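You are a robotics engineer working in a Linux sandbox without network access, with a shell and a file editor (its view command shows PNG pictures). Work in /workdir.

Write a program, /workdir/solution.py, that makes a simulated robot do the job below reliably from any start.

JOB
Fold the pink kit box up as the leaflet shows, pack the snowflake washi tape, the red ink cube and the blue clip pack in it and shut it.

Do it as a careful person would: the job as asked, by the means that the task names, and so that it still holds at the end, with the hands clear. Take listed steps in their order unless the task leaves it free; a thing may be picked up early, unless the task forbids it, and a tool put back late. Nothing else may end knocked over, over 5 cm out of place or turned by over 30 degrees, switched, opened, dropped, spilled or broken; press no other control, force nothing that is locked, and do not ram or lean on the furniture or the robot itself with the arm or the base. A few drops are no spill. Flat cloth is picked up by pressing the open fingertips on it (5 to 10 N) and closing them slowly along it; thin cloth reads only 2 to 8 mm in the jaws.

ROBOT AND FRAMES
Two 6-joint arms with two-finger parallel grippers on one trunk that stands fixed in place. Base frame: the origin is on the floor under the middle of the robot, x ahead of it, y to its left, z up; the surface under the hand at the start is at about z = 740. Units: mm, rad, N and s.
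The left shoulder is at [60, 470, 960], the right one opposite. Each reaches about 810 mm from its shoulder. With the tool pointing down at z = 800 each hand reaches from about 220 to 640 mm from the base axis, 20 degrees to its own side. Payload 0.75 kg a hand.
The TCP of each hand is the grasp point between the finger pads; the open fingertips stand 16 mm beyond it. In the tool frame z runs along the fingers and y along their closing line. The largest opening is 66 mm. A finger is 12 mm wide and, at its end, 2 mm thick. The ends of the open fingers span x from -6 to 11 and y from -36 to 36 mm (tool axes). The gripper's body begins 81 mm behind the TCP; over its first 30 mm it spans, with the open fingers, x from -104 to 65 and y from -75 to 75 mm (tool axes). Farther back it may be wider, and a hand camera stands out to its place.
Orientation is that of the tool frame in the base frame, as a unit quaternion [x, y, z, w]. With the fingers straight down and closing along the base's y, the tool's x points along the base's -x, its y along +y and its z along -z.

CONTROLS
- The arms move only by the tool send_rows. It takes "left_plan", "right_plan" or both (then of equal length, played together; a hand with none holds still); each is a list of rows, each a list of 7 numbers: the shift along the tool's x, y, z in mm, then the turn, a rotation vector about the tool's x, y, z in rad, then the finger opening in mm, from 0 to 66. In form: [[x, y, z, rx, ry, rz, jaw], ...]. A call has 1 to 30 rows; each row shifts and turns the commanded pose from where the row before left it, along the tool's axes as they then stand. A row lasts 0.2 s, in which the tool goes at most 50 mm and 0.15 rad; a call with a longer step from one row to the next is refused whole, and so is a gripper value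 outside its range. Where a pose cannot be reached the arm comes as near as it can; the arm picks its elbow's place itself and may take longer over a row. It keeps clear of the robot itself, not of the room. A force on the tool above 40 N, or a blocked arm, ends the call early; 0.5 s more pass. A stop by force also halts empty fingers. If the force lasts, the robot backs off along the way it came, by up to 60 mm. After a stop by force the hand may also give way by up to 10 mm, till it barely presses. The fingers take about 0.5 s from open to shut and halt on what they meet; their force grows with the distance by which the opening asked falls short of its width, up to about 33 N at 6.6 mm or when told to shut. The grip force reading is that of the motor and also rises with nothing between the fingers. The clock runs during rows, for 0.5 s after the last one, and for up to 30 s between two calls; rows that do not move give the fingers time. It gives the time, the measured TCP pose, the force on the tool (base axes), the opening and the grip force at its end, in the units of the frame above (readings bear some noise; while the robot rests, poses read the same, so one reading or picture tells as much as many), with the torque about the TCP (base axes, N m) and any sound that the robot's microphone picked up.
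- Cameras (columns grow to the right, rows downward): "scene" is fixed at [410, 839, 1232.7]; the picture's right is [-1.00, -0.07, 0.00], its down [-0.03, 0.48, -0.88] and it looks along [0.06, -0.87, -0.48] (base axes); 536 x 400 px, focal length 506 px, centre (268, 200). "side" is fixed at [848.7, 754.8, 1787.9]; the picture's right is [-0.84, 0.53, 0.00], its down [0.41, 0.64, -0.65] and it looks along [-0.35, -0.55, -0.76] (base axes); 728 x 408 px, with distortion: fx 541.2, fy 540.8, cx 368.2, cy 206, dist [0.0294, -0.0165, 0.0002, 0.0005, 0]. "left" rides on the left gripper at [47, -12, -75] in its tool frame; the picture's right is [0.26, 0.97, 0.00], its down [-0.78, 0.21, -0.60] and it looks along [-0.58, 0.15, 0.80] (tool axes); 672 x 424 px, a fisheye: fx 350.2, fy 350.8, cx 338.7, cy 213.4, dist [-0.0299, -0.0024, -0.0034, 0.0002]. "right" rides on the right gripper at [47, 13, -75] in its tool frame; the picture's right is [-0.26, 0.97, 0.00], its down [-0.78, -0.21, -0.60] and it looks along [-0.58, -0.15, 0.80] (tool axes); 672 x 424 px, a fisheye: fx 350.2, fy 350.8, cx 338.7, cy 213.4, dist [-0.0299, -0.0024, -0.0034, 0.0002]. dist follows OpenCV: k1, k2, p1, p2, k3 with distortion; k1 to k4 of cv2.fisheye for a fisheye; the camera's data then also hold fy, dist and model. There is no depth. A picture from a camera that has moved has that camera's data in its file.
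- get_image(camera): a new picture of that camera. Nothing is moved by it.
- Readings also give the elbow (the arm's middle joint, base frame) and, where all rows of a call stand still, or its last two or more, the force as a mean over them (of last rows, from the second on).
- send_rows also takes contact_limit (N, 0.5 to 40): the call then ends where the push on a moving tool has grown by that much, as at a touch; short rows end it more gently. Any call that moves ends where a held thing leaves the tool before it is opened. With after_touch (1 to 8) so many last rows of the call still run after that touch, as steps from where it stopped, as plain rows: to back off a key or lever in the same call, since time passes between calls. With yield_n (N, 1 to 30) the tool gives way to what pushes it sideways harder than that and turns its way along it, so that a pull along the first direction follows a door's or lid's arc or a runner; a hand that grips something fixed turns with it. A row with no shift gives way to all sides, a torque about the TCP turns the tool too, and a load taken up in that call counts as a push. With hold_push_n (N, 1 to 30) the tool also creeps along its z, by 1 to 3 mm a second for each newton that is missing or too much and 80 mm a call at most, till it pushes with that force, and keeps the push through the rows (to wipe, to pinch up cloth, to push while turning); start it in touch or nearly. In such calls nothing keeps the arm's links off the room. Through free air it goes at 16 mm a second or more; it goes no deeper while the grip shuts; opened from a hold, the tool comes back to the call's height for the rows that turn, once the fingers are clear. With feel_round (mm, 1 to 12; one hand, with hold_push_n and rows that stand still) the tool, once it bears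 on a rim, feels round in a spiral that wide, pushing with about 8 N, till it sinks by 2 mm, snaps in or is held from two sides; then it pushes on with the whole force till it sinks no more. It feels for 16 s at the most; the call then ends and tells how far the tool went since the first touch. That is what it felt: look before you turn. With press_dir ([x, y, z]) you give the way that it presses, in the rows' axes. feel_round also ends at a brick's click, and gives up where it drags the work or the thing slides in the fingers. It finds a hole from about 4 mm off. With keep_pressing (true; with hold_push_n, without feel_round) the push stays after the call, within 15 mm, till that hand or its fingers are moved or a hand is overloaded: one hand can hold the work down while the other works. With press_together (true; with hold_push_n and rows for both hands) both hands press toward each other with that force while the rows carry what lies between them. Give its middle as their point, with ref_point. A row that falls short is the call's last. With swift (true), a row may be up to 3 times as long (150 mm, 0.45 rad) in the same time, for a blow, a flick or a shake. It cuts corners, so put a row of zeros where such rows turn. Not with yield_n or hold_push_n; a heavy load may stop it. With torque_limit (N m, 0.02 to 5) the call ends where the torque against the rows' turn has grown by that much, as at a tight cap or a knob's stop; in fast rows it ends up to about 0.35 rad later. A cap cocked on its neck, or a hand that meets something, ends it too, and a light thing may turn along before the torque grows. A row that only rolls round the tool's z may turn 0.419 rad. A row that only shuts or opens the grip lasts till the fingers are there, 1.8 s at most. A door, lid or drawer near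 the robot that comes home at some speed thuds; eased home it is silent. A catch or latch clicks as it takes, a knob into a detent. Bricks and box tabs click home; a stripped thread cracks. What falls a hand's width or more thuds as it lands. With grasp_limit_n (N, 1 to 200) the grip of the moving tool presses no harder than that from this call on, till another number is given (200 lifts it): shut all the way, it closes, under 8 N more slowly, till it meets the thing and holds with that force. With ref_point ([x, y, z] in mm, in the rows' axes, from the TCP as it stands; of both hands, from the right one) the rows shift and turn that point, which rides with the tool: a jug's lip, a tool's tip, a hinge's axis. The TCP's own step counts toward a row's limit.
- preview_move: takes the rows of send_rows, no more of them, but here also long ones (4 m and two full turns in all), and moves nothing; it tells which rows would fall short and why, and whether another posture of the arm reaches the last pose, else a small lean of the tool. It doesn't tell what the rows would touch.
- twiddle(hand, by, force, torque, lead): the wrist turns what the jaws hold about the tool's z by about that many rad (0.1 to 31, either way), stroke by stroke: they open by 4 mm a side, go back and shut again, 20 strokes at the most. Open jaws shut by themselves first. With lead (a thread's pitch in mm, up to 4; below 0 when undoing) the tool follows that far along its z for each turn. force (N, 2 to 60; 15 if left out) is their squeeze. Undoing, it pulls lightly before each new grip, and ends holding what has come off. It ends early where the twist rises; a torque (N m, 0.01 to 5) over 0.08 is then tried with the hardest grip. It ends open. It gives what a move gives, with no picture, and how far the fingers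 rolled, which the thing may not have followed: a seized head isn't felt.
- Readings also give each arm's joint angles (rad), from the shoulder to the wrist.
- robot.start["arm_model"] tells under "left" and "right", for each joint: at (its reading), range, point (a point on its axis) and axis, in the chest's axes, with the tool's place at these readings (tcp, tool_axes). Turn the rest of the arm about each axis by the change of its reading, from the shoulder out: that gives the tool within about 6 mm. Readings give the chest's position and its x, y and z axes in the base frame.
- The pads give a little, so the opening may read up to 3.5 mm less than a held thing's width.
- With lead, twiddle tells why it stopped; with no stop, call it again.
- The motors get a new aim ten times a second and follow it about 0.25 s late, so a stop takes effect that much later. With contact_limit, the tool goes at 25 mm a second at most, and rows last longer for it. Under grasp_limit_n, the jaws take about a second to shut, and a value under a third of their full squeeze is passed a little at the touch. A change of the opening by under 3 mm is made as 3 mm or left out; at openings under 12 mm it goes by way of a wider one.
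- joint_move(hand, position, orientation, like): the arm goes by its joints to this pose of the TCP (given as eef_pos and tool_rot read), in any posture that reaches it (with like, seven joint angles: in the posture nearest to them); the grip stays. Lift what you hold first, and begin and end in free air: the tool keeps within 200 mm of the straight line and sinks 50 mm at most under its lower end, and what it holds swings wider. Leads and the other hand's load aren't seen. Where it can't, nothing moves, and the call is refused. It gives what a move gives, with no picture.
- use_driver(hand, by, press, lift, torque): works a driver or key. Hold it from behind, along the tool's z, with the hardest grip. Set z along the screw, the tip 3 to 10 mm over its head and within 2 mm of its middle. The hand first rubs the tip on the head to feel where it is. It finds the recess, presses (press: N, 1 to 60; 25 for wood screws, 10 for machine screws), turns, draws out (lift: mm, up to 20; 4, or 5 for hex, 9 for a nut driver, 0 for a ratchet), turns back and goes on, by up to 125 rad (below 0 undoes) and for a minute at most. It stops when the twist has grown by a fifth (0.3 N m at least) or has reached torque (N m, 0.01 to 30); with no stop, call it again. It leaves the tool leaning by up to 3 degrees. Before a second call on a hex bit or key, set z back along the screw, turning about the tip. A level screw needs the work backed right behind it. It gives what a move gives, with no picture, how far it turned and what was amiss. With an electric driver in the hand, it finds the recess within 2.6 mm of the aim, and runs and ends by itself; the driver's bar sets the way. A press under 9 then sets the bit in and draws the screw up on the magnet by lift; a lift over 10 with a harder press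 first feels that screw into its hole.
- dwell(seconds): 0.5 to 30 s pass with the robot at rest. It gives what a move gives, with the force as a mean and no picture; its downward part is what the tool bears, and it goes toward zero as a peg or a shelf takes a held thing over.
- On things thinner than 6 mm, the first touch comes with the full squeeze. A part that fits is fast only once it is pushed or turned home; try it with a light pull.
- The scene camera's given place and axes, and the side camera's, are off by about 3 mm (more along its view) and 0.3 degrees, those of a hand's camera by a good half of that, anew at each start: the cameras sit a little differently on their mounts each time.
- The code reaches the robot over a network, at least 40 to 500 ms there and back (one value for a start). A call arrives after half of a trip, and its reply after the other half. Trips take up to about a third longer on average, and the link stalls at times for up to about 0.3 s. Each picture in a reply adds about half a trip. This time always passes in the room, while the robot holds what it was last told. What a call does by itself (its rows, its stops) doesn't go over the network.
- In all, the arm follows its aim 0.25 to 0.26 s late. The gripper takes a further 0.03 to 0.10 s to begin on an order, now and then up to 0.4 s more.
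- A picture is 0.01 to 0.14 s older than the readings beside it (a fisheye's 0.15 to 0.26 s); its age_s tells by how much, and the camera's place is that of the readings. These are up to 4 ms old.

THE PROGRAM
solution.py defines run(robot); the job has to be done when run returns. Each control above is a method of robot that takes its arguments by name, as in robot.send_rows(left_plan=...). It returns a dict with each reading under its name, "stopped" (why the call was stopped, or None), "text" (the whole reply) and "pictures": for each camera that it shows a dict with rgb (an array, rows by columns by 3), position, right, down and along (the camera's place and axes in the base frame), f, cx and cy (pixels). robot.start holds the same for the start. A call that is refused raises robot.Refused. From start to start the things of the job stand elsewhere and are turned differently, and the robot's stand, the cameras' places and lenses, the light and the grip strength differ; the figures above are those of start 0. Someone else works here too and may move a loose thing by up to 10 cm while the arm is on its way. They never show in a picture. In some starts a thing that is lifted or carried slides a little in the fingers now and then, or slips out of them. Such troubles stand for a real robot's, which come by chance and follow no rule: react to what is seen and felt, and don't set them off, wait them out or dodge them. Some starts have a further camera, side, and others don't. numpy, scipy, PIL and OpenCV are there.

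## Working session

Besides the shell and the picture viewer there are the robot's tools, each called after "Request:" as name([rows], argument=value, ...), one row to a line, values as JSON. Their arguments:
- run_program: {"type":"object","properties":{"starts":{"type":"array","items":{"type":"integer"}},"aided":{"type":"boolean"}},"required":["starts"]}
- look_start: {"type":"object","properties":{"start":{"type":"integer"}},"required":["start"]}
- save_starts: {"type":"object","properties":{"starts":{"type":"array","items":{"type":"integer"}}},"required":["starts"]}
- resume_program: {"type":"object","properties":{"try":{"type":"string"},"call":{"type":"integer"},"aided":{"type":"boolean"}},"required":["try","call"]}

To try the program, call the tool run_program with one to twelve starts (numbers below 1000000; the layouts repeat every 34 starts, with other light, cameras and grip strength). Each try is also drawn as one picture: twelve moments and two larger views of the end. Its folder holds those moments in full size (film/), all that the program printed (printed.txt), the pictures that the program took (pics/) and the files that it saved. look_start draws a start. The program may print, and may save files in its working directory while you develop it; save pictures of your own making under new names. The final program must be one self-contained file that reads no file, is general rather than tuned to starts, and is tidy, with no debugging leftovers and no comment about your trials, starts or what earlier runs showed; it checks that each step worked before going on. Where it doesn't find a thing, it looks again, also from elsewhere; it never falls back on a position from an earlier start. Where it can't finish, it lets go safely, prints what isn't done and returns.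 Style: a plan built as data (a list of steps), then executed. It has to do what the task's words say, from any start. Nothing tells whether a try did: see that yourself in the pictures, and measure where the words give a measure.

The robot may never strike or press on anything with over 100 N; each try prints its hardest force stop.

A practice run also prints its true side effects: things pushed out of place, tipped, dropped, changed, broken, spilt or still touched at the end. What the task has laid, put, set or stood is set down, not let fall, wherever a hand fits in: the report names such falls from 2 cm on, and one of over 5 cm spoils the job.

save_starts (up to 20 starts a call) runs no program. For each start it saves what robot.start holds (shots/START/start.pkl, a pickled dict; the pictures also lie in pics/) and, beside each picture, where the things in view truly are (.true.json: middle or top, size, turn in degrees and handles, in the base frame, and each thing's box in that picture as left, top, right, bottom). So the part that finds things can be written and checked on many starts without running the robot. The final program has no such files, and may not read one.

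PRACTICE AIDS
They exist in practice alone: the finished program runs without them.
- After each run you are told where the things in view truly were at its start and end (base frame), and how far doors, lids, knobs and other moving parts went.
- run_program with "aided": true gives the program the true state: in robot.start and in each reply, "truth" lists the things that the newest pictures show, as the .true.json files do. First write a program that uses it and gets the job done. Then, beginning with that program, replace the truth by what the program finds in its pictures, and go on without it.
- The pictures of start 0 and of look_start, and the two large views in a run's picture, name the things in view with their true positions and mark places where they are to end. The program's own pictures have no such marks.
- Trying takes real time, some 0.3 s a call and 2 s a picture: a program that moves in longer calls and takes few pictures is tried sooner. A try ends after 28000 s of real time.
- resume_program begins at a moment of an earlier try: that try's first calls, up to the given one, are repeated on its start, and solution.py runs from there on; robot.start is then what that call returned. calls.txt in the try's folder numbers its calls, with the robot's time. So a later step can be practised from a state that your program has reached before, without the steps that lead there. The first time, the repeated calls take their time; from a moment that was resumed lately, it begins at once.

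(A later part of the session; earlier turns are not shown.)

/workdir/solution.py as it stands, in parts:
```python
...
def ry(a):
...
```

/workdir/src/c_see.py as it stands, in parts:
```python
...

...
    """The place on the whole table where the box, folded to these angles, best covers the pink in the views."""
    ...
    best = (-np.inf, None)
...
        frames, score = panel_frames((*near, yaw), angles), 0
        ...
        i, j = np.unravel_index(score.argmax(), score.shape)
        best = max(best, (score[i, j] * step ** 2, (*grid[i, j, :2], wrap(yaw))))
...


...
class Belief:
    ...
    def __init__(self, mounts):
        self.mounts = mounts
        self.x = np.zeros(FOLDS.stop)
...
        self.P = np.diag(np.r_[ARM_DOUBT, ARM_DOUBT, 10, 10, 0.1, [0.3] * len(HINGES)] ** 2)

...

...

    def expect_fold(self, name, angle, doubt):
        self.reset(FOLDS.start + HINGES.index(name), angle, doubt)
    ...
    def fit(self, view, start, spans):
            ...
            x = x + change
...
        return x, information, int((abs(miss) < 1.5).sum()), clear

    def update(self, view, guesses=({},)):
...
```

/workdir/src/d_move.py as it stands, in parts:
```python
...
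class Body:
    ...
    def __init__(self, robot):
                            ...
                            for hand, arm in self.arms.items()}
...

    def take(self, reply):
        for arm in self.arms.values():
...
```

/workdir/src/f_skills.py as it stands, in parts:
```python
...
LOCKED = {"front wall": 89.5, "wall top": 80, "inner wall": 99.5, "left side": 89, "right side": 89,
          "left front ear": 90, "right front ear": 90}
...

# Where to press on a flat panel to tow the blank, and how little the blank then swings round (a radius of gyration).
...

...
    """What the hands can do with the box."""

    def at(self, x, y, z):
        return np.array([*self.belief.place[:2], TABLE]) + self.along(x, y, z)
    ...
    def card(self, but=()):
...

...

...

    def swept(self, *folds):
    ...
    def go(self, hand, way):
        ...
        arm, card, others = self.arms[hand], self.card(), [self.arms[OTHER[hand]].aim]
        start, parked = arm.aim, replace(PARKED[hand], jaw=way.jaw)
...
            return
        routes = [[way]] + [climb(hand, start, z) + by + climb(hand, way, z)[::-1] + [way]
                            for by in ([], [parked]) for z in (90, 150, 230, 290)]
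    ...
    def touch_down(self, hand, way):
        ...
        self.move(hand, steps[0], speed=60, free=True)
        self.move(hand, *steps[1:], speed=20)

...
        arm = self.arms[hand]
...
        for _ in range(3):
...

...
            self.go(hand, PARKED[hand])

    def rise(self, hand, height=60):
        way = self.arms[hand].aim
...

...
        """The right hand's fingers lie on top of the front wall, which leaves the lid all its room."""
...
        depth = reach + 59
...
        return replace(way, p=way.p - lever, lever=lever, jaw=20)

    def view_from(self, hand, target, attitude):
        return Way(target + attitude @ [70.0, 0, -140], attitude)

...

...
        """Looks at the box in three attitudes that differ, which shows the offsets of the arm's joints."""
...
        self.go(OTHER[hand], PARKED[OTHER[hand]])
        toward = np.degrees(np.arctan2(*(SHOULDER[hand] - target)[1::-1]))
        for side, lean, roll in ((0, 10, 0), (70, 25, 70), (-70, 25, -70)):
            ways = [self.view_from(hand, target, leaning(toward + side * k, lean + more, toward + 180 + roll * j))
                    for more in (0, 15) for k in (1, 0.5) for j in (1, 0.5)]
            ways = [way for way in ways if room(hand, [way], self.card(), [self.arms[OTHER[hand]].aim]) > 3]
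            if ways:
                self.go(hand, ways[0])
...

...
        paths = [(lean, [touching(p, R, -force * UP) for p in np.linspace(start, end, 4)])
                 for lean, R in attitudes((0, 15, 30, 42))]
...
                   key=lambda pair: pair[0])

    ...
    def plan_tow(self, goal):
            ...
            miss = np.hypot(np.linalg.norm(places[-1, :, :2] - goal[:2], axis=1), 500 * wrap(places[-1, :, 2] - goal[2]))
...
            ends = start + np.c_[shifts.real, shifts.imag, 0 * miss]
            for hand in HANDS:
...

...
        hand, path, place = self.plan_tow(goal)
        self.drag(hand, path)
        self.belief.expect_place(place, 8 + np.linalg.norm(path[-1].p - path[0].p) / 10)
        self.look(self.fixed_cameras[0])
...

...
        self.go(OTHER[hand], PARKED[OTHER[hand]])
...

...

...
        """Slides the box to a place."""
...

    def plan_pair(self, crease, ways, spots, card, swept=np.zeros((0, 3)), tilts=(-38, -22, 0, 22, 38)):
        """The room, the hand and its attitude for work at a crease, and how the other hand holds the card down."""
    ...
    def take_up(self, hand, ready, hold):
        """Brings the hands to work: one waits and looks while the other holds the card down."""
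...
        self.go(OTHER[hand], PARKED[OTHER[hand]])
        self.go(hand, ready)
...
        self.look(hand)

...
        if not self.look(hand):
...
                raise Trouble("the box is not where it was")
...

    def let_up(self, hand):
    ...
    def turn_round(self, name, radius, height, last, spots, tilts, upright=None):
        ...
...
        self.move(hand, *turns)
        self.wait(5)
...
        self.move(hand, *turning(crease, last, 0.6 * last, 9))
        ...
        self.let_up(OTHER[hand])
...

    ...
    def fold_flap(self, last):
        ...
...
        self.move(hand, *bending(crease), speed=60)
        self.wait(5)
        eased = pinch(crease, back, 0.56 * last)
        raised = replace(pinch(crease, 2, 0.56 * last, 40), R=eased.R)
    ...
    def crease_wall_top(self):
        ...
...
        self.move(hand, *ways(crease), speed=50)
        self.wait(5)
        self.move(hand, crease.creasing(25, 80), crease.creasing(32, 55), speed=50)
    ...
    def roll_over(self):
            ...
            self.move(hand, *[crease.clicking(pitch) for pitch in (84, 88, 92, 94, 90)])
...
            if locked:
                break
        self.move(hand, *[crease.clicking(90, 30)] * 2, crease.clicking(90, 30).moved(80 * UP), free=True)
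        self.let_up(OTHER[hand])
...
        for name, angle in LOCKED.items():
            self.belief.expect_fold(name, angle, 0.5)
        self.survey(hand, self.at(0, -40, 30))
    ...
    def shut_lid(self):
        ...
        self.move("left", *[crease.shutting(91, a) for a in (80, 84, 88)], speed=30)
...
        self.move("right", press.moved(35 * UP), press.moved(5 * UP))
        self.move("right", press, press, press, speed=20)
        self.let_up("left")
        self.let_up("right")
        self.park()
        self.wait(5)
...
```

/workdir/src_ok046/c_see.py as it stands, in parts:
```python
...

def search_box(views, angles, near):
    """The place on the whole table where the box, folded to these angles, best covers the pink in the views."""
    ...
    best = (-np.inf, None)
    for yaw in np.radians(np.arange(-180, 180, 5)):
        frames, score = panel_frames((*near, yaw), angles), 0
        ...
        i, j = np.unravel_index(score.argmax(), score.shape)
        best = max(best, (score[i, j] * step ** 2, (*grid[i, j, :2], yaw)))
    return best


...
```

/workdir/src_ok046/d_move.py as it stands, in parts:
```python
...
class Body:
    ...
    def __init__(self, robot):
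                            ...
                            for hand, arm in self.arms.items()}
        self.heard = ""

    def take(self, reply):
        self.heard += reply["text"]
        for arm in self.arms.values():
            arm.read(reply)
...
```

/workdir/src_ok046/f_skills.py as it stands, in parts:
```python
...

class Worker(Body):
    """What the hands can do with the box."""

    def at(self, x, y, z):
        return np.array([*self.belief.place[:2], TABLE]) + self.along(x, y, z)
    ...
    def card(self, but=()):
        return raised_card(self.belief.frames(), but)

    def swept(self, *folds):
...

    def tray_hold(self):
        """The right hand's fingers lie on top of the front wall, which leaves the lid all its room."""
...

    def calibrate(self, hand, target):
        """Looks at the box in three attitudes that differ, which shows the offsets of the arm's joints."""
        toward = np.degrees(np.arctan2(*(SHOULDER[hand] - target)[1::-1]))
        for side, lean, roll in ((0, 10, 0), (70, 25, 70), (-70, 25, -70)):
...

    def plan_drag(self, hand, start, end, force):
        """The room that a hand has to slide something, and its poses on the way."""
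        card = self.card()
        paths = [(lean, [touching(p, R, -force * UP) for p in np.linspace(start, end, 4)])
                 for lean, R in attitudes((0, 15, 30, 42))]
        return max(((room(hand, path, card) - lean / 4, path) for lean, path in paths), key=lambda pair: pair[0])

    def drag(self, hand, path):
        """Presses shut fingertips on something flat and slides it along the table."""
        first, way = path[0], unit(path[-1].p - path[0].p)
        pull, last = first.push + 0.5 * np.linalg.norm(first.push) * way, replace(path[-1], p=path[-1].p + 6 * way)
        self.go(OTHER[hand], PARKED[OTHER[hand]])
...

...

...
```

```bash
cd /workdir && python - <<'E'
import re
p='src/f_skills.py';s=open(p).read()
def rep(a,b,c=1):
    global s
    assert s.count(a)>=1,a
    s=s.replace(a,b) if c==0 else s.replace(a,b,c)
rep('''class Worker(Body):
    """What the hands can do with the box."""

''','''class Folder(Body):
    """What the hands can do with the box."""

''')
rep('''        return raised_card(self.belief.frames(), but)
''','''        """Points of all that stands up from the table, leaving out some panels or goods."""
        goods = [np.linspace(top, np.roll(top, 1, 0), 3, endpoint=False).reshape(-1, 3)
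                 for name, place in self.things.items() if name in GOODS and name not in but
                 for top in [THINGS[name].outline(place, self.floor_under(place) + THINGS[name].size[2])]]
        return np.concatenate([raised_card(self.belief.frames(), but)] + goods)

    def in_box_frame(self, points):
        return (np.asarray(points)[..., :2] - self.belief.place[:2]) @ rz(self.belief.place[2])[:2, :2]

    def floor_under(self, place):
        if (abs(self.in_box_frame(place)) < PANELS["base"][3][1]).all():
            return TABLE + CARD
        return TABLE + THINGS[BOARD].size[2] * (BOARD in self.things and THINGS[BOARD].margin(self.things[BOARD], place) > 0)
''')
rep('''        self.move(hand, *steps[1:], speed=20)

''','''        self.move(hand, *steps[1:], speed=20)

    def press_down(self, hand, way):
        """Sets the fingertips on a surface, follows it if it lies higher or lower than was thought, and tells by how much."""
        arm = self.arms[hand]
        self.touch_down(hand, way)
        for _ in range(3):
            miss = (arm.pose[0] - arm.aim.p)[2]
            if abs(miss) > 2.5:
                self.move(hand, replace(arm.aim, p=arm.aim.p + miss * UP), speed=30)
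        if abs(arm.aim.p[2] - way.p[2]) > 16:
            raise Trouble("the fingertips did not land where they should")
        return arm.aim.p[2] - way.p[2]

    def park(self):
        for hand in sorted(HANDS, key=lambda hand: -self.arms[hand].aim.p[2]):
            self.go(hand, PARKED[hand])

''')
rep('''        start, parked = arm.aim, replace(PARKED[hand], jaw=way.jaw)
''','''        start, parked = arm.aim, replace(PARKED[hand], jaw=way.jaw)
        if start is way:
            return
''')
rep('''        first, way = path[0], unit(path[-1].p - path[0].p)
        pull, last = first.push + 0.5 * np.linalg.norm(first.push) * way, replace(path[-1], p=path[-1].p + 6 * way)
        self.go(OTHER[hand], PARKED[OTHER[hand]])
        self.touch_down(hand, first)
''','''        self.go(OTHER[hand], PARKED[OTHER[hand]])
        height, way = self.press_down(hand, path[0]), unit(path[-1].p - path[0].p)
        first, last = self.arms[hand].aim, replace(path[-1], p=path[-1].p + 6 * way + height * UP)
        pull = first.push + 0.5 * np.linalg.norm(first.push) * way
''')
rep('''    def calibrate(self, hand, target):
        """Looks at the box in three attitudes that differ, which shows the offsets of the arm's joints."""
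''','''    def near_part(self, hand):
        """A point of the box that a hand can well look at."""
        points = card_points(self.belief.frames())
        nearest = points[np.linalg.norm(points - SHOULDER[hand] - [400, 0, 0], axis=1).argmin()]
        return nearest + 60 * unit(self.at(0, 30, 0) - nearest)

    def calibrate(self, hand):
        """Looks at the box in three attitudes that differ, which shows the offsets of the arm's joints."""
        target, seen = self.near_part(hand), 0
        self.go(OTHER[hand], PARKED[OTHER[hand]])
''')
rep('''                self.go(hand, ways[0])
                self.look(hand)
''','''                self.go(hand, ways[0])
                seen += self.look(hand)
        if seen < 2:
            raise Trouble(f"the {hand} hand's camera does not show the box")
''')
rep('''        far = max(FAR_EDGE, points[:, 0].max() + 8)
''','')
rep('''            beyond = np.max([swept.real - far, STAND_EDGE + 4 - swept.real, BOARD_LINE + 8 - swept.imag], 0).max((0, 2))
''','''            far = np.maximum(FAR_EDGE, points[:, 0] + 4 - 0.7 * abs(swept.imag - points[:, 1]))
            limits = np.minimum(STAND_EDGE + 4, points[:, 0] - 2), np.minimum(BOARD_LINE + 8, points[:, 1] - 2)
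            beyond = np.max([swept.real - far, limits[0] - swept.real, limits[1] - swept.imag], 0).max((0, 2))
''')
a=s.index("    def bring_box(self");b=s.index("    def plan_pair(self")
s=s[:a]+'''    def tow(self, goal):
        hand, path, place = self.plan_tow(goal)
        self.drag(hand, path)
        self.belief.expect_place(place, 8 + np.linalg.norm(path[-1].p - path[0].p) / 10)
        self.look(self.fixed_cameras[0])
        return hand, 0.5 * path[-1].p + 0.5 * self.at(0, 0, 0)

    def carry_tray(self, goal):
        """Takes the locked tray by its front wall and slides it toward a place."""
        def path(flip, tilt, pitch, goal):
            creases = [Crease("front wall", flip=flip, tilt=tilt).placed(panel_frames(place, self.belief.angles))
                       for place in np.linspace(self.belief.place, goal, 4)]
            return [replace(c.clicking(pitch), p=c.point(30, 90, -3.4), push=np.zeros(3)) for c in creases]
        goal = self.belief.place + (goal - self.belief.place - [0, 0, 2 * np.pi * np.round((goal - self.belief.place)[2] / 2 / np.pi)])
        card, plans = self.card(["front wall", "left side", "right side"]), []
        for share in (1, 0.5):
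            end = self.belief.place + share * (goal - self.belief.place)
            paths = [(abs(tilt) / 8 + abs(pitch - 90) / 4, path(flip, tilt, pitch, end))
                     for flip in (1, -1) for tilt in (-30, -15, 0, 15, 30) for pitch in (90, 78)]
            plans += [(min(room(hand, ways[:1], card), room(hand, ways, card[:0])) - cost + 20 * share - 20, hand, ways, end)
                      for hand in HANDS for cost, ways in paths]
        spare, hand, ways, end = max(plans, key=lambda plan: plan[0])
        if spare < -18:
            raise Trouble("there is no room to take the tray")
        self.go(OTHER[hand], PARKED[OTHER[hand]])
        self.go(hand, ways[0].moved(60 * UP, jaw=40))
        self.move(hand, ways[0].moved(0, jaw=40), speed=60, free=True)
        self.move(hand, *ways[:1] * 3)
        self.check_pinch(hand)
        self.move(hand, *[way.moved(3 * UP) for way in ways], ways[-1], speed=60)
        self.move(hand, *[ways[-1].moved(0, jaw=40)] * 2, ways[-1].moved(60 * UP, jaw=40), free=True)
        self.belief.expect_place(end, 10)
        return hand, self.at(0, 0, 30)

    def off_station(self, station):
        """How far the box is from a station, in mm, with its turn counted in."""
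        miss = self.belief.place - station
        return max(np.hypot(*miss[:2]), 160 * abs(wrap(miss[2])))

    def bring_box(self, station):
        """Slides the box to a place."""
        for _ in range(14):
            if self.off_station(station) < 13:
                return
            locked = self.belief.angles["inner wall"] > 70
            if not self.survey(*(self.carry_tray if locked else self.tow)(station)):
                self.find_box()
        raise Trouble("the box would not slide to its place")

    def find_box(self, guesses=({},)):
        """Looks for the box all over the table with the arms out of the way, then from near by."""
        self.park()
        views, old = [self.picture(camera) for camera in self.fixed_cameras], self.belief.place
        turns = np.arange(-40, 45, 5) if self.belief.angles["back wall"] > 20 else np.arange(-180, 180, 5)
        self.belief.expect_place(search_box(views, self.belief.angles, old[:2], old[2] + np.radians(turns)), 12)
        for view in views:
            self.belief.update(view)
        for hand in sorted(HANDS, key=lambda hand: np.linalg.norm(self.at(0, 0, 0) - SHOULDER[hand])):
            for target in (self.at(0, 0, 20), self.near_part(hand)):
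                if self.survey(hand, target, guesses):
                    return
            self.go(hand, PARKED[hand])
        raise Trouble("the box is not to be seen")

    def check_pinch(self, hand):
        if self.arms[hand].opening < 0.9:
            raise Trouble("the fingers do not hold the card")

'''+s[b:]
rep('''        self.touch_down(OTHER[hand], hold)
        if not self.look(hand):
            raise Trouble("the box is not where it was")
''','''        self.confirm_box(hand)
        self.press_down(OTHER[hand], replace(hold, p=self.at(*spot, hold.p[2] - TABLE)))
        self.belief.loosen_place(1.5)
        self.look(hand)

    def confirm_box(self, hand):
        """Makes sure that the box lies where it was thought to, looking from elsewhere too if need be."""
        before, way = self.belief.place, self.arms[hand].aim
        self.belief.loosen_place(3)
        if not self.look(hand):
            seen = self.survey(hand, self.at(0, 0, 20))
            self.go(hand, way)
            if not seen:
                raise Trouble("the box is not where it was")
        if self.off_station(before) > 15:
            raise Trouble("the box has moved")
''')
rep('''        self.go(OTHER[hand], PARKED[OTHER[hand]])
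        self.go(hand, ready)
''','''        spot = self.in_box_frame(hold.p)
        self.go(OTHER[hand], PARKED[OTHER[hand]])
        self.go(hand, ready)
''')
rep('''        self.move(hand, *turns)
        self.wait(5)
''','''        self.check_pinch(hand)
        self.move(hand, *turns)
        self.wait(5)
        self.check_pinch(hand)
''')
rep("self.belief.expect_fold(name, 0.59 * last, 1.5)","self.belief.expect_fold(name, 0.59 * last, 3)")
rep('''        self.move(hand, *bending(crease), speed=60)
        self.wait(5)
''','''        self.check_pinch(hand)
        self.move(hand, *bending(crease), speed=60)
        self.wait(5)
''')
rep('''        self.move(hand, *ways(crease), speed=50)
''','''        self.check_pinch(hand)
        self.move(hand, *ways(crease), speed=50)
''')
rep('''            if self.arms[hand].opening < 11:
                break
''','''            locked = 6 < self.arms[hand].opening < 11
            if locked:
                break
''')
rep('''        for name, angle in LOCKED.items():
''','''        if not locked:
            raise Trouble("the inner wall's tabs did not go home")
        for name, angle in LOCKED.items():
''')
a=s.index("        press = crease.from_front(self.at(0, -35, 55)")
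s=s[:a]+'''        press = self.tray_hold(-35, 8)
        self.move("right", press.moved(35 * UP), press.moved(5 * UP))
        self.move("right", press, press, press, speed=20)
        self.let_up("left")
        self.let_up("right")
        self.park()
        self.wait(5)
        for name, angle in SHUT.items():
            self.belief.expect_fold(name, angle, 2)
        self.belief.expect_fold("lid", 90, 12)
        self.belief.loosen_place(3)
        if not self.survey("right", self.at(0, 0, 40), [{"lid": a} for a in (90, 70, 50)]):
            raise Trouble("the shut box is not to be seen")
'''
a=s.index("    def tray_hold(self):");b=s.index("    def view_from(")
s=s[:a]+'''    def tray_hold(self, reach=-47.0, force=14.0):
        """The right hand's fingers lie on top of the front wall, which leaves the lid all its room."""
        way = Crease("back wall").placed(self.belief.frames()).from_front(self.at(0, -59, 50.5), -force * UP)
        depth = (reach + 59) / cos(22) * cos(22)
        lever = way.R @ [5 + 0.37 * depth, 0, -depth]
        return replace(way, p=way.p - lever, lever=lever, jaw=20)

'''.replace("(reach + 59) / cos(22) * cos(22)","reach + 59")+s[b:]
rep('''          "left front ear": 90, "right front ear": 90}
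''','''          "left front ear": 90, "right front ear": 90}
SHUT = {"back wall": 88, "lid flap": 87, "left lid wing": 89, "right lid wing": 89, "left back ear": 90, "right back ear": 90}
''')
open(p,'w').write(s)

p='src/c_see.py';s=open(p).read()
rep("def search_box(views, angles, near):","def search_box(views, angles, near, yaws):")
rep("for yaw in np.radians(np.arange(-180, 180, 5)):","for yaw in yaws:")
rep("(*grid[i, j, :2], yaw)))\n    return best\n","(*grid[i, j, :2], wrap(yaw))))\n    return best[1]\n")
rep('''    def expect_fold(self''','''    def loosen_place(self, doubt):
        self.P[PLACE, PLACE] += np.diag([doubt, doubt, doubt / 120]) ** 2

    def expect_fold(self''')
rep('''        self.x = np.zeros(FOLDS.stop)
''','''        self.x = np.zeros(FOLDS.stop)
        self.x[PLACE] = 400, 180, 0
''')
rep('''        return x, information, int((abs(miss) < 1.5).sum()), clear
''','''        self.surprise = (x - mean) @ prior @ (x - mean)
        return x, information, int((abs(miss) < 1.5).sum()), clear
''')
open(p,'w').write(s)

p='src/d_move.py';s=open(p).read()
rep('''        self.heard = ""

''','''        self.things = {}

''')
rep('''        self.heard += reply["text"]
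''','')
open(p,'w').write(s)
E
cat > src/g_pack.py <<'E'
# ---------------------------------------------------------------- The goods and their board

SLOTS = {"washi tape": (-43, 2), "ink cube": (3, 2), "clip pack": (44, 2)}
STOWAGE = np.array([(-69, -51), (69, 59)])
GRIP_HEIGHT, CARRY_HEIGHT = 6.0, 70.0


class Worker(Folder):
    """What the hands can do with the goods and their board."""

    def __init__(self, robot):
        super().__init__(robot)
        self.board_home = self.taken_from = None

    def get_ready(self):
        """Brings the arms to known poses, finds the box, and learns the arms' offsets by looking at it."""
        for hand in ("right", "left"):
            self.jump(hand, PARKED[hand])
        self.find_box()
        for hand in HANDS:
            self.calibrate(hand)

    def spot(self, view, name, span):
        """Looks in a view for a thing round its last known place, and notes where it is if it shows well."""
        place, size = self.things.get(name, np.array([400.0, -100.0, 0.0])), 2 if name == BOARD else 1
        for span, step in ((span, 4 * size), (24 * size, size)):
            floor = TABLE if name == BOARD else self.floor_under(place)
            place, filled, edged = match_thing(view, THINGS[name], floor, place, span, step)
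        seen = filled > 0.5 if name == BOARD else np.sqrt(max(filled, 0)) * (0.2 + edged) > (0.33 if view.camera in HANDS else 0.2)
        self.quality = filled, edged
        if seen:
            self.things[name] = place
        return seen

    def look_over(self, name, target, height, lean):
        """Looks for a thing from above a point with the right hand's camera."""
        now, card = self.arms["right"].aim, self.card()
        ways = [Way(np.array([*target[:2], TABLE]) + R @ [0.3 * (height - 100), 0, -height], R) for _, R in attitudes((lean, lean + 18), 45)]
        score = lambda way: min(room("right", [way], card), 12) - 8 * way.R[2, 2] - np.linalg.norm(rotvec(now.R.T @ way.R))
        self.go("left", PARKED["left"])
        self.go("right", max(ways, key=score))
        view = self.picture("right")
        seen = self.spot(view, name, 160 if name in self.things else 400)
        for other in GOODS if seen and name == BOARD else ():
            self.things.setdefault(other, self.things[BOARD])
            self.spot(view, other, 160)
        return seen

    def locate(self, name):
        """Finds a thing: near its last known place, else where the fixed cameras show it, else all over the table."""
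        height = 240 if name == BOARD else 150
        if name in self.things and self.look_over(name, self.things[name], height, 0):
            return
        self.park()
        for camera in self.fixed_cameras:
            if self.spot(self.picture(camera), name, 400) and any(self.look_over(name, self.things[name], height, lean) for lean in (0, 25)):
                return
        last = self.things.pop(name, None)
        for target in [self.at(0, 0, 0), (400, -100), (400, -320), (300, -200), (500, -200), (400, 80)]:
            if self.look_over(name, target, 260, 10) and self.look_over(name, self.things[name], height, 0):
                return
        if last is not None:
            self.things[name] = last
        raise Trouble(f"the {name} is not to be seen")

    def board_outline(self, place):
        return THINGS[BOARD].outline(place, TABLE)

    def slide_board(self, shift):
        """Presses on a free part of the board near its middle and slides it with all that lies on it."""
        board, place = THINGS[BOARD], self.things[BOARD]
        riding = [name for name in GOODS if name in self.things and board.margin(place, self.things[name]) > 0]
        spots = np.array([(x, y, 0) for x in np.linspace(-42, 42, 7) for y in np.linspace(-60, 60, 9)]) @ rz(place[2]).T
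        spots += [*place[:2], TABLE + board.size[2]]
        free = np.min([-THINGS[name].margin(self.things[name], spots) for name in riding] + [np.full(len(spots), 28)], 0)
        start = spots[(free - np.linalg.norm(spots[:, :2] - place[:2], axis=1) / 8).argmax()]
        spare, path = self.plan_drag("right", start, start + [*shift, 0], 15, riding)
        if spare < -12:
            raise Trouble("there is no room to slide the board")
        self.drag("right", path)
        for name in riding + [BOARD]:
            self.things[name] = self.things[name] + [*shift, 0]
        self.locate(BOARD)

    def clear_board(self):
        """Slides the board out of the room that folding takes."""
        self.locate(BOARD)
        self.look_over(BOARD, self.things[BOARD], 240, 0)
        if self.board_home is None:
            self.board_home = self.things[BOARD].copy()
        for _ in range(5):
            beyond = self.board_outline(self.things[BOARD])[:, 1].max() - BOARD_LINE
            if beyond < -4:
                return
            self.slide_board([0, -beyond - 18])
        raise Trouble("the board would not slide aside")

    def push_box_clear(self):
        """Pushes the shut box by its front wall till it is out of the board's way."""
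        for _ in range(4):
            short = self.board_outline(self.board_home)[:, 1].max() + 10 - card_points(self.belief.frames())[:, 1].min()
            if short < 0:
                return
            crease, shift = Crease("back wall").placed(self.belief.frames()), (short + 12) * np.array([0.0, 1.0, 0.0])
            ways = [replace(crease.from_front(self.at(0, -72, 24), pitch=pitch), jaw=WIDE) for pitch in (34, 42, 52, 62)]
            paths = [[way.moved(share * shift) for share in np.linspace(0, 1, 4)] for way in ways]
            path = max(paths, key=lambda path: room("right", path, np.zeros((0, 3))))
            self.go("right", path[0].moved(-25 * crease.out + 50 * UP))
            self.move("right", path[0].moved(-25 * crease.out), free=True)
            self.move("right", *path, speed=50)
            self.move("right", path[-1].moved(-25 * crease.out), path[-1].moved(-25 * crease.out + 60 * UP), free=True)
            self.belief.expect_place(self.belief.place + shift, 10)
            if not self.survey("right", self.at(0, -30, 40)):
                self.find_box()
        raise Trouble("the box would not slide out of the board's way")

    def return_board(self):
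        self.locate(BOARD)
        for _ in range(5):
            shift = (self.board_home - self.things[BOARD])[:2]
            if np.linalg.norm(shift) < 20:
                return
            self.slide_board(shift * (1 - 8 / np.linalg.norm(shift)))
        raise Trouble("the board would not slide back")

    def stowed(self, name):
        outline = self.in_box_frame(THINGS[name].outline(self.things[name], 0))
        return ((outline > STOWAGE[0]) & (outline < STOWAGE[1])).all()

    def gripping(self, place, floor, tilt, jaw):
        """The fingers astride a good, closing along the first axis of its place."""
        R = tool_axes(-UP, rz(place[2])[:, 0]) @ ry(np.radians(tilt))
        return Way(np.array([*place[:2], floor + GRIP_HEIGHT]) + 4 * R[:, 2] * abs(sin(tilt)), R, jaw)

    def over(self, way):
        return way.moved((TABLE + CARRY_HEIGHT - way.p[2]) * UP)

    def setting(self, name, flip, tilt):
        place = [*self.at(*SLOTS[name], 0)[:2], self.belief.place[2] + flip * np.pi / 2]
        return self.gripping(place, TABLE + CARD, tilt, THINGS[name].size[0] + 7)

    def plan_packing(self, name):
        """The turn of the hand on a good, its opening, and its flip and tilt in the box, that leave most room."""
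        thing, place, card, plans = THINGS[name], self.things[name], self.card([name]), []
        for spin in np.radians(np.arange(0, 360, 30 if thing.round else 90 if thing.size[0] == thing.size[1] else 180)):
            for tilt in (0, -14, 14):
                takes = [self.gripping(place + [0, 0, spin], self.floor_under(place), tilt, jaw) for jaw in (WIDE, thing.size[0] + 9)]
                spare, take = max(((min(room("right", [way], card), 8), way) for way in takes), key=lambda pair: pair[0])
                for flip in (1, -1):
                    put = self.setting(name, flip, tilt)
                    route = [self.over(take).toward(self.over(put), share) for share in np.linspace(0, 1, 6)]
                    rest = min(room("right", [put], card), room("right", route, card), 8)
                    plans.append((spare + rest - abs(tilt) / 4 - np.linalg.norm(rotvec(take.R.T @ put.R)), spin, take.jaw, flip, tilt))
        spare, *plan = max(plans)
        print('   plan', round(spare), plan)
        if spare < -25:
            raise Trouble(f"the {name} is out of reach")
        return plan

    def pick(self, name):
        """Takes a good once a look from just above shows it where it was thought to be."""
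        for _ in range(4):
            (spin, jaw, flip, tilt), before = self.plan_packing(name), self.things[name]
            take = lambda place: self.gripping(place + [0, 0, spin], self.floor_under(place), tilt, jaw)
            self.go("right", self.over(take(before)).moved(12 * UP, jaw=WIDE))
            if not self.spot(self.picture("right"), name, 48):
                self.locate(name)
            place = self.things[name]
            period = np.pi / 2 if THINGS[name].size[0] == THINGS[name].size[1] else np.pi
            place[2] -= period * np.round((place[2] - before[2]) / period)
            if np.linalg.norm((place - before)[:2]) < 10 and abs(place[2] - before[2]) < 0.25:
                break
        way = take(place)
        self.go("right", self.over(way))
        self.move("right", way.moved(25 * UP), way.moved(4 * UP), way, speed=60, free=True)
        self.taken_from = way
        del self.things[name]
        self.move("right", *[way.moved(0, jaw=0)] * 6, grasp_limit_n=13)
        self.move("right", self.over(way).moved(0, jaw=0), speed=80)
        return flip, tilt

    def check_load(self, name):
        if self.arms["right"].opening < 12:
            self.things[name], self.taken_from = np.array([*self.arms["right"].aim.p[:2], 0.0]), None
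            raise Trouble(f"the {name} is not in the fingers")

    def set_down(self, way):
        """Lowers what the right hand holds onto its support and lets go."""
        shut = way.moved(0, jaw=0)
        self.move("right", self.over(shut), shut.moved(15 * UP), speed=70)
        self.move("right", shut, speed=25)
        self.move("right", way, way, way, grasp_limit_n=200)
        self.taken_from = None
        self.move("right", way.moved(25 * UP), self.over(way), speed=70)
        self.move("right", self.over(way).moved(12 * UP, jaw=WIDE), free=True)

    def pack(self, name):
        """Moves a good to its slot in the box and looks that it lies clear of where the wings and the flap will go."""
        self.locate(name)
        if self.stowed(name):
            return
        flip, tilt = self.pick(name)
        self.check_load(name)
        self.move("right", self.over(self.setting(name, flip, tilt)).moved(0, jaw=0), speed=110)
        self.check_load(name)
        before = self.belief.place
        self.belief.loosen_place(3)
        if not self.look("right") or self.off_station(before) > 15:
            raise Trouble("the box is not where it was")
        put = self.setting(name, flip, tilt)
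        self.set_down(put)
        self.things[name] = np.array([*put.p[:2], self.belief.place[2] + np.pi / 2])
        if not self.spot(self.picture("right"), name, 48):
            self.locate(name)
        if not self.stowed(name):
            raise Trouble(f"the {name} does not lie in its slot")

    def back_off(self):
        """Sets down what is carried, lets go of the card and takes both hands away."""
        if self.taken_from is not None:
            way = self.arms["right"].aim
            self.move("right", way.moved(max(0.0, TABLE + CARRY_HEIGHT - way.p[2]) * UP))
            self.set_down(self.taken_from)
        for hand in sorted(HANDS, key=lambda hand: -self.arms[hand].aim.push[2]):
            way = self.arms[hand].aim
            if way is not PARKED[hand]:
                jaw = way.jaw if way.push[2] < -5 else max(way.jaw, 26)
                away = unit(UP * 0.5 - way.R[:, 2])
                self.move(hand, *[way.moved(0, jaw=jaw)] * 2, way.moved(20 * away, jaw=jaw), way.moved(70 * away, jaw=jaw), speed=60, free=True)
        self.park()
E
cat > src/h_plan.py <<'E'
# ---------------------------------------------------------------- The plan

# Places of the box's base at which both arms have room for a step.
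FAR, NEAR = np.array([356.0, 18.0, 0.03]), np.array([434.0, 50.0, 0.09])
HIGH = np.array([342.0, 60.0, 0.0])


@dataclass
class Step:
    """What to do, where the box has to lie for it, and the folds whose sum must then have reached an angle."""
    what: str
    skill: Callable
    arguments: tuple = ()
    station: np.ndarray = None
    folds: tuple = ()
    least: float = 0.0
    tries: int = 4


EARS = ["left back ear", "right back ear", "left front ear", "right front ear"]
FRONT_HOLDS, BACK_HOLDS = [(0, 20), (0, 34), (0, 48)], [(0, 0), (0, -20)]
PLAN = [
    Step("find the box", Worker.get_ready),
    Step("slide the board aside", Worker.clear_board),
    Step("start the left side", Worker.start_side, ("left",), FAR, ("left side",), 5, 6),
    Step("start the right side", Worker.start_side, ("right",), NEAR, ("right side",), 5, 6),
    Step("fold the left side up", Worker.fold_up, ("left side", 47.3, 150, [(14, 0), (30, 0), (48, 0)]), NEAR, ("left side",), 70),
    Step("fold the right side up", Worker.fold_up, ("right side", 47.3, 150, [(-14, 0), (-30, 0), (-48, 0)]), FAR, ("right side",), 70),
    *[Step(f"fold the {ear} in", Worker.fold_ear, (ear,), FAR, (ear,), 70) for ear in EARS],
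    Step("start the front wall", Worker.lift_edge, (Crease("front wall"), 98.2, 7, 36, FRONT_HOLDS), FAR, ("front wall",), 4, 6),
    Step("fold the front wall up", Worker.fold_up, ("front wall", 98.2, 92, FRONT_HOLDS), FAR, ("front wall",), 30),
    Step("crease the wall top", Worker.crease_wall_top, (), FAR, ("wall top", "inner wall"), 35),
    Step("roll the inner wall over", Worker.roll_over, (), FAR, ("wall top", "inner wall"), 170),
    Step("start the back wall", Worker.lift_edge, (Crease("back wall"), 209.5, 7, 28, BACK_HOLDS), FAR, ("back wall", "lid"), 3, 6),
    Step("raise the back wall", Worker.fold_up, ("back wall", 209.5, 102, BACK_HOLDS), FAR, ("back wall", "lid"), 38),
    Step("fold the back wall up", Worker.stand_back_wall, (), FAR, ("back wall", "lid"), 65),
    *[Step(f"fold the {wing}", Worker.fold_wing, (wing,), HIGH, (wing,), 70) for wing in ("left lid wing", "right lid wing")],
    Step("fold the lid flap", Worker.fold_flap, (106,), HIGH, ("lid flap",), 42),
    *[Step(f"pack the {name}", Worker.pack, (name,), FAR, tries=6) for name in GOODS],
    Step("shut the lid", Worker.shut_lid, (), HIGH, ("back wall", "lid"), 172),
    Step("push the box out of the board's way", Worker.push_box_clear),
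    Step("slide the board back", Worker.return_board),
]


def carry_out(worker, step):
    """Tries a step till it has worked; after trouble the hands back off and the box is looked for anew."""
    folded = lambda: sum(worker.belief.angles[name] for name in step.folds) >= step.least
    troubled = False
    for attempt in range(step.tries):
        if step.folds and folded():
            return True
        try:
            if troubled:
                worker.back_off()
                worker.find_box([{name: angle for name in step.folds[-1:]} for angle in (0, 30, 60, 85)])
                if step.folds and folded():
                    return True
            if step.station is not None and worker.off_station(step.station) > (13 if attempt else 22):
                worker.bring_box(step.station)
            step.skill(worker, *step.arguments)
            troubled = False
            if folded():
                return True
        except (Trouble, worker.robot.Refused) as trouble:
            print(f"While trying to {step.what}: {trouble}")
            troubled = True
    return False


def run(robot):
    worker, left = Worker(robot), list(PLAN)
    while left and carry_out(worker, left[0]):
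        left.pop(0)
    for _ in range(3):
        try:
            worker.back_off()
            break
        except Trouble as trouble:
            print(f"While taking the hands away: {trouble}")
    print("Not done: " + "; ".join(step.what for step in left) if left else "The box is folded, packed and shut.")
E
python - <<'E'
p='/workdir/src/f_skills.py';s=open(p).read()
s=s.replace('''    def plan_drag(self, hand, start, end, force):
        """The room that a hand has to slide something, and its poses on the way."""
        card = self.card()
''','''    def plan_drag(self, hand, start, end, force, riding=()):
        """The room that a hand has to slide something, with the goods that ride on it, and its poses on the way."""
        card, fixed = self.card(), self.card(riding if riding else HINGES)
''').replace("return max(((room(hand, path, card) - lean / 4, path) for lean, path in paths), key=lambda pair: pair[0])",
"""return max(((min(room(hand, path[:1], card), room(hand, path, fixed)) - lean / 4, path) for lean, path in paths),
                   key=lambda pair: pair[0])""")
open(p,'w').write(s)
E
grep -n "fold_ear\|fold_up(\|lift_edge(" runs/03[3-6]*/solution.py | grep "b\.\(fold\|lift\)" | cut -c1-260; ls runs/036_start29 | head
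```

```text
runs/033_start29/solution.py:1090:    b.fold_up('right side',47.3,112,8,(90,110,125))
runs/033_start29/solution.py:1091:    b.fold_up('right side',47.3,112,30,(90,110,125))
runs/033_start29/solution.py:1092:    b.fold_up('right side',47.3,112,90,(90,110,125));save(b,'b')
runs/034_start29/solution.py:1165:    b.fold_up('right side',47.3,144,(90,110,125));save(b,'b')
runs/034_start29/solution.py:1168:        b.fold_ear(n,148)
runs/035_start29/solution.py:1174:        b.fold_ear(n,146)
runs/036_start29/solution.py:1176:        b.fold_ear(n,146);show(b,'ear')
runs/036_start29/solution.py:1178:    b.lift_edge(Crease('front wall'),98.2,7,36,(85,100,115));save(b,'fl')
runs/036_start29/solution.py:1179:    b.fold_up('front wall',98.2,92,(85,100,115));save(b,'fw')
calls.txt
ck_ears.pkl
ck_fl.pkl
ck_fw.pkl
film
film.png
joints.pkl
look_256.pkl
look_258.pkl
look_264.pkl
```

```bash
cd /workdir && ls src && cat > dry.py <<'E'
"dry run of the whole plan from true layouts: perfect arms, no pictures.  python dry.py [-n STEPS] STARTS"
from off import *
N={'snowflake washi tape':'washi tape','red ink cube':'ink cube','blue clip pack':'clip pack'}
OUT=[]
def _p(*a):
    t=' '.join(map(str,a)).strip()
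    if t.startswith('plan') and float(t.split()[1])>=0 or t.startswith('re-anchor'): return
    OUT.append(t[:90])
import builtins;_print=builtins.print;print=_p
class FakeRobot:
    class Refused(Exception): pass
def _play(b,steps,free=False,**o):
    f=sys._getframe(1)
    while f.f_code.co_name in('move','together'): f=f.f_back
    for h,ways in steps.items():
        a=b.arms[h];s=strain(h,ways)
        if s>0.03: OUT.append(f'STRAIN {h} {s:.2f} {f.f_code.co_name}:{f.f_lineno}')
        for w in ways: a.rows_to(w)
        a.q=a.q_aim.copy();a.opening=max(a.aim.jaw,30 if b.taken_from else 8.4 if f.f_code.co_name=='roll_over' else 2.0)
    b.rows+=max(map(len,steps.values()))
def _jump(b,h,way):
    a=b.arms[h];a.q=a.q_aim=inverse(h,way.p,way.R);a.assume_command(a.q);a.aim=way
Body.play=_play;Body.jump=_jump;Body.picture=lambda b,c:None;Body.wait=lambda b,s:None;Body.look=lambda b,c,g=None:True
Worker.find_box=lambda b,g=None:b.park();Worker.spot=lambda b,v,n,s:True
_tow=Folder.tow
def tow(b,g):
    r=_tow(b,g);b.tows.append(b.belief.place);return r
Folder.tow=tow
def make(s):
    r=FakeRobot();r.start=shot(s);b=Worker(r);T=truth(s);b.rows=0;b.tows=[];b.belief.x[:24]=0
    a,m,c=(np.array(T[n]['centre'][:2]) for n in N);B=T['pink kit box']
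    b.things={N[n]:np.array([*T[n]['centre'][:2],np.radians(T[n].get('yaw',0))]) for n in N};b.things[BOARD]=np.array([*(a+c+m)/3,np.arctan2(*(c-a)[::-1])-np.pi/2])
    b.belief.expect_place((*B['centre'][:2],np.radians(B['yaw'])),1);return b
if __name__=='__main__':
    A=sys.argv[1:];n=len(PLAN)
    if A[0]=='-n': n=int(A[1]);A=A[2:]
    for s in map(int,A):
        b=make(s);t=time.time();o=[]
        for i,st in enumerate(PLAN[:n]):
            OUT.clear();k=len(b.tows);ok=carry_out(b,st)
            if OUT or len(b.tows)>k or not ok: o.append(f"[{i}{'' if ok else ' FAILED'}] "+(f'tows {len(b.tows)-k} ' if len(b.tows)>k else '')+'; '.join(OUT[:5]))
            if not ok: break
        _print(s,f'rows {b.rows} cpu {time.time()-t:.0f}',' '.join(o),flush=True)
E
timeout 550 python dry.py 29
```

```text
a_kin.py
b_box.py
c_see.py
d_move.py
e_room.py
f_skills.py
g_pack.py
h_plan.py
   plan 12 left ('left side', 1, -38)
   plan 0 right ('right side', 1, 0)
   plan 8 right ('left side', -1, 22)
   plan 1 left ('right side', 1, -38)
   plan 22 left ('left back ear', -1, 0)
   plan 30 left ('right back ear', -1, 0)
   plan 22 right ('left front ear', 1, 0)
   plan 17 right ('right front ear', 1, 0)
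   plan 30 right ('front wall', 1, 0)
   plan 5 right ('front wall', -1, 22)
   plan 6 right ('front wall', -1, 0)
   plan 26 right ('front wall', -1, 0)
   plan 27 left ('back wall', 1, 22)
   plan 6 left ('back wall', 1, 22)
   plan 22 left ('back wall', 1, 0)
   plan 24 left ('left lid wing', 1, 26)
   plan 27 left ('right lid wing', -1, 26)
   plan 30 left ('lid flap', 1, 0)
   plan 16 [np.float64(3.141592653589793), 66.0, 1, 0]
   plan 16 [np.float64(3.141592653589793), 66.0, -1, 0]
   plan 10 [np.float64(0.0), 66.0, 1, -14]
   plan 18 left ('back wall', 1, 0)
   go: tight -14.812963522722804
29 rows 3595 cpu 28 [2] tows 1  [3] tows 1  [5] tows 1 
```

```bash
cd /workdir && sed -i 's/^import builtins;_print=builtins.print;print=_p/import builtins,off;_print=builtins.print;off.print=_p/' dry.py && python - <<'E'
p='/workdir/src/f_skills.py';s=open(p).read()
s=s.replace('''        self.park()
        self.wait(5)
        for name, angle in SHUT.items():
            self.belief.expect_fold(name, angle, 2)
        self.belief.expect_fold("lid", 90, 12)
''','''        for name, angle in SHUT.items():
            self.belief.expect_fold(name, angle, 2)
        self.park()
        self.wait(5)
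''').replace('SHUT = {"back wall": 88, ','SHUT = {"back wall": 88, "lid": 91, ')
open(p,'w').write(s)
E
(timeout 570 python dry.py -n 3 $(seq 0 16) > /tmp/d1.txt 2>&1 &) ; timeout 570 python dry.py -n 3 $(seq 17 33) > /tmp/d2.txt 2>&1; sleep 15; cat /tmp/d1.txt /tmp/d2.txt | cut -c1-330
```

```text
0 rows 485 cpu 3 [2] tows 2 
1 rows 3139 cpu 48 [2] tows 70 While trying to start the left side: the box would not slide to its place; While trying to start the left side: the box would not slide to its place; While trying to start the left side: the box would not slide to its place; While trying to start the left side: the box would not slide to its place;
2 rows 838 cpu 8 [2] tows 12 
3 rows 385 cpu 3 [2] tows 2 
4 rows 480 cpu 4 [2] tows 3 
5 rows 509 cpu 3 [2] tows 3 
6 rows 390 cpu 3 [2] tows 2 
7 rows 422 cpu 3 [2] tows 2 
8 rows 457 cpu 3 [2] tows 2 
9 rows 1000 cpu 12 [2] tows 16 While trying to start the left side: the box would not slide to its place
17 rows 455 cpu 3 [2] tows 3 
18 rows 440 cpu 3 [2] tows 2 
19 rows 514 cpu 3 [2] tows 2 
20 rows 755 cpu 6 [2] tows 8 
21 rows 724 cpu 6 [2] tows 8 
22 rows 507 cpu 3 [2] tows 3 
23 rows 739 cpu 7 [2] tows 8 
24 rows 372 cpu 2 [2] tows 1 
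25 rows 1109 cpu 12 [2] tows 16 While trying to start the left side: the box would not slide to its place
26 rows 474 cpu 3 [2] tows 3 
27 rows 355 cpu 2 [2] tows 1 
28 rows 422 cpu 3 [2] tows 2 
29 rows 348 cpu 2 [2] tows 1 
30 rows 436 cpu 3 [2] tows 2 
31 rows 482 cpu 3 [2] tows 3 
32 rows 1118 cpu 13 [2] tows 19 While trying to start the left side: the box would not slide to its place
33 rows 423 cpu 1 [0 FAILED] While trying to find the box: the right hand's camera does not show the box; While trying to find the box: the right hand's camera does not show the box; While trying to find the box: the right hand's camera does not show the box; While trying to find the box: the right hand's camera does not show th
```

```bash
cd /workdir
cat /tmp/d1.txt | tail -7 | cut -c1-200; cat > t22.py <<'E'
from dry import *
import dry
ims=[]
for s in map(int,sys.argv[1:]):
    b=make(s);p0=b.belief.place;T=truth(s)
    for st in PLAN[:2]: carry_out(b,st)
    try: b.bring_box(FAR)
    except Trouble as e: dry._print(s,e)
    im=np.full((440,330,3),255,np.uint8);px=lambda P:np.c_[(P[:,0]-150)/2,(600-P[:,1])/2].astype(np.int32)
    for x in(188,240,570): cv2.line(im,((x-150)//2,0),((x-150)//2,440),(200,200,200))
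    for k,p in enumerate([p0]+b.tows[:5]+b.tows[-1:]):
        c=(255,0,0) if k==0 else (0,30*k,255-30*k)
        cv2.polylines(im,[cv2.convexHull(px(card_points(panel_frames(p,FLAT))))],True,c)
    L=[t for n,t in T.items() if 'leaflet' in n.lower()]
    cv2.putText(im,f'{s}',(5,15),0,0.5,(0,0,0));ims.append(im);dry._print(s,p0*[1,1,57.3],[(p*[1,1,57.3]).round().tolist() for p in b.tows[:6]],L[:1])
sheet(ims,4)
E
timeout 500 python t22.py 1 2 9 25 | cut -c1-500
```

```text
10 rows 983 cpu 11 [2] tows 15 While trying to start the left side: the box would not slide to its place
11 rows 407 cpu 3 [2] tows 2 
12 rows 479 cpu 3 [2] tows 2 
13 rows 2245 cpu 36 [2] tows 53 While trying to start the left side: the box would not slide to its place; While trying to start the left side: the box would not slide to its place; While trying to st
14 rows 417 cpu 3 [2] tows 2 
15 rows 393 cpu 3 [2] tows 2 
16 rows 406 cpu 3 [2] tows 2 
1 the box would not slide to its place
1 [ 335.     33.   -111.01] [[335.0, 28.0, -110.0], [335.0, 23.0, -109.0], [334.0, 18.0, -108.0], [334.0, 14.0, -107.0], [334.0, 9.0, -105.0], [335.0, 4.0, -105.0]] []
2 [395.   121.   -87.01] [[368.0, 56.0, -76.0], [368.0, 43.0, -73.0], [369.0, 24.0, -69.0], [370.0, 4.0, -65.0], [372.0, -11.0, -61.0], [369.0, -9.0, -59.0]] []
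9 the box would not slide to its place
9 [ 387.    214.   -103.01] [[364.0, 177.0, -94.0], [358.0, 160.0, -90.0], [357.0, 156.0, -89.0], [357.0, 153.0, -88.0], [357.0, 149.0, -86.0], [356.0, 145.0, -85.0]] []
25 the box would not slide to its place
25 [371.   280.   -90.01] [[362.0, 256.0, -85.0], [362.0, 252.0, -84.0], [361.0, 249.0, -82.0], [361.0, 245.0, -81.0], [360.0, 233.0, -78.0], [360.0, 220.0, -75.0]] []
```

View /workdir/v/a.png

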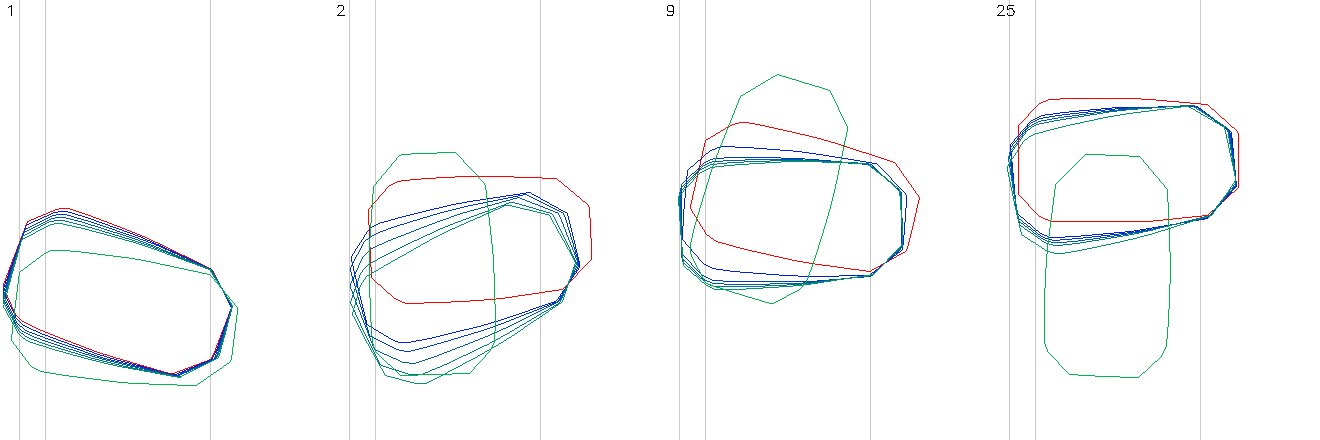

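```bash
cd /workdir && cat > t23.py <<'E'
from off import *
ims=[]
for s in map(int,sys.argv[1:]):
    st=shot(s);v=View('side',st['pictures']['side']);x,y=np.meshgrid(np.arange(60,960,3),np.arange(700,-500,-3))
    im=v.sample(v.rgb,v.project(np.stack([x,y,0*x+740],-1)))
    for xx in(188,570): cv2.line(im,((xx-60)//3,0),((xx-60)//3,440),(255,0,0))
    cv2.putText(im,f'{s}',(5,15),0,0.5,(255,255,0));ims.append(im)
sheet(ims,5)
print(list(truth(1)))
E
python t23.py 1 2 9 10 13 20 21 23 25 32
```

```text
['pink kit box', 'snowflake washi tape', 'pink kit box inside', 'red ink cube', 'blue clip pack', 'pink kit box right side', 'pink kit box right front ear', 'pink kit box front wall', 'pink kit box wall top', 'pink kit box right back ear', 'pink kit box inner wall', 'pink kit box back wall', 'pink kit box left side', 'pink kit box left front ear', 'pink kit box left back ear', 'pink kit box right lid wing']
```

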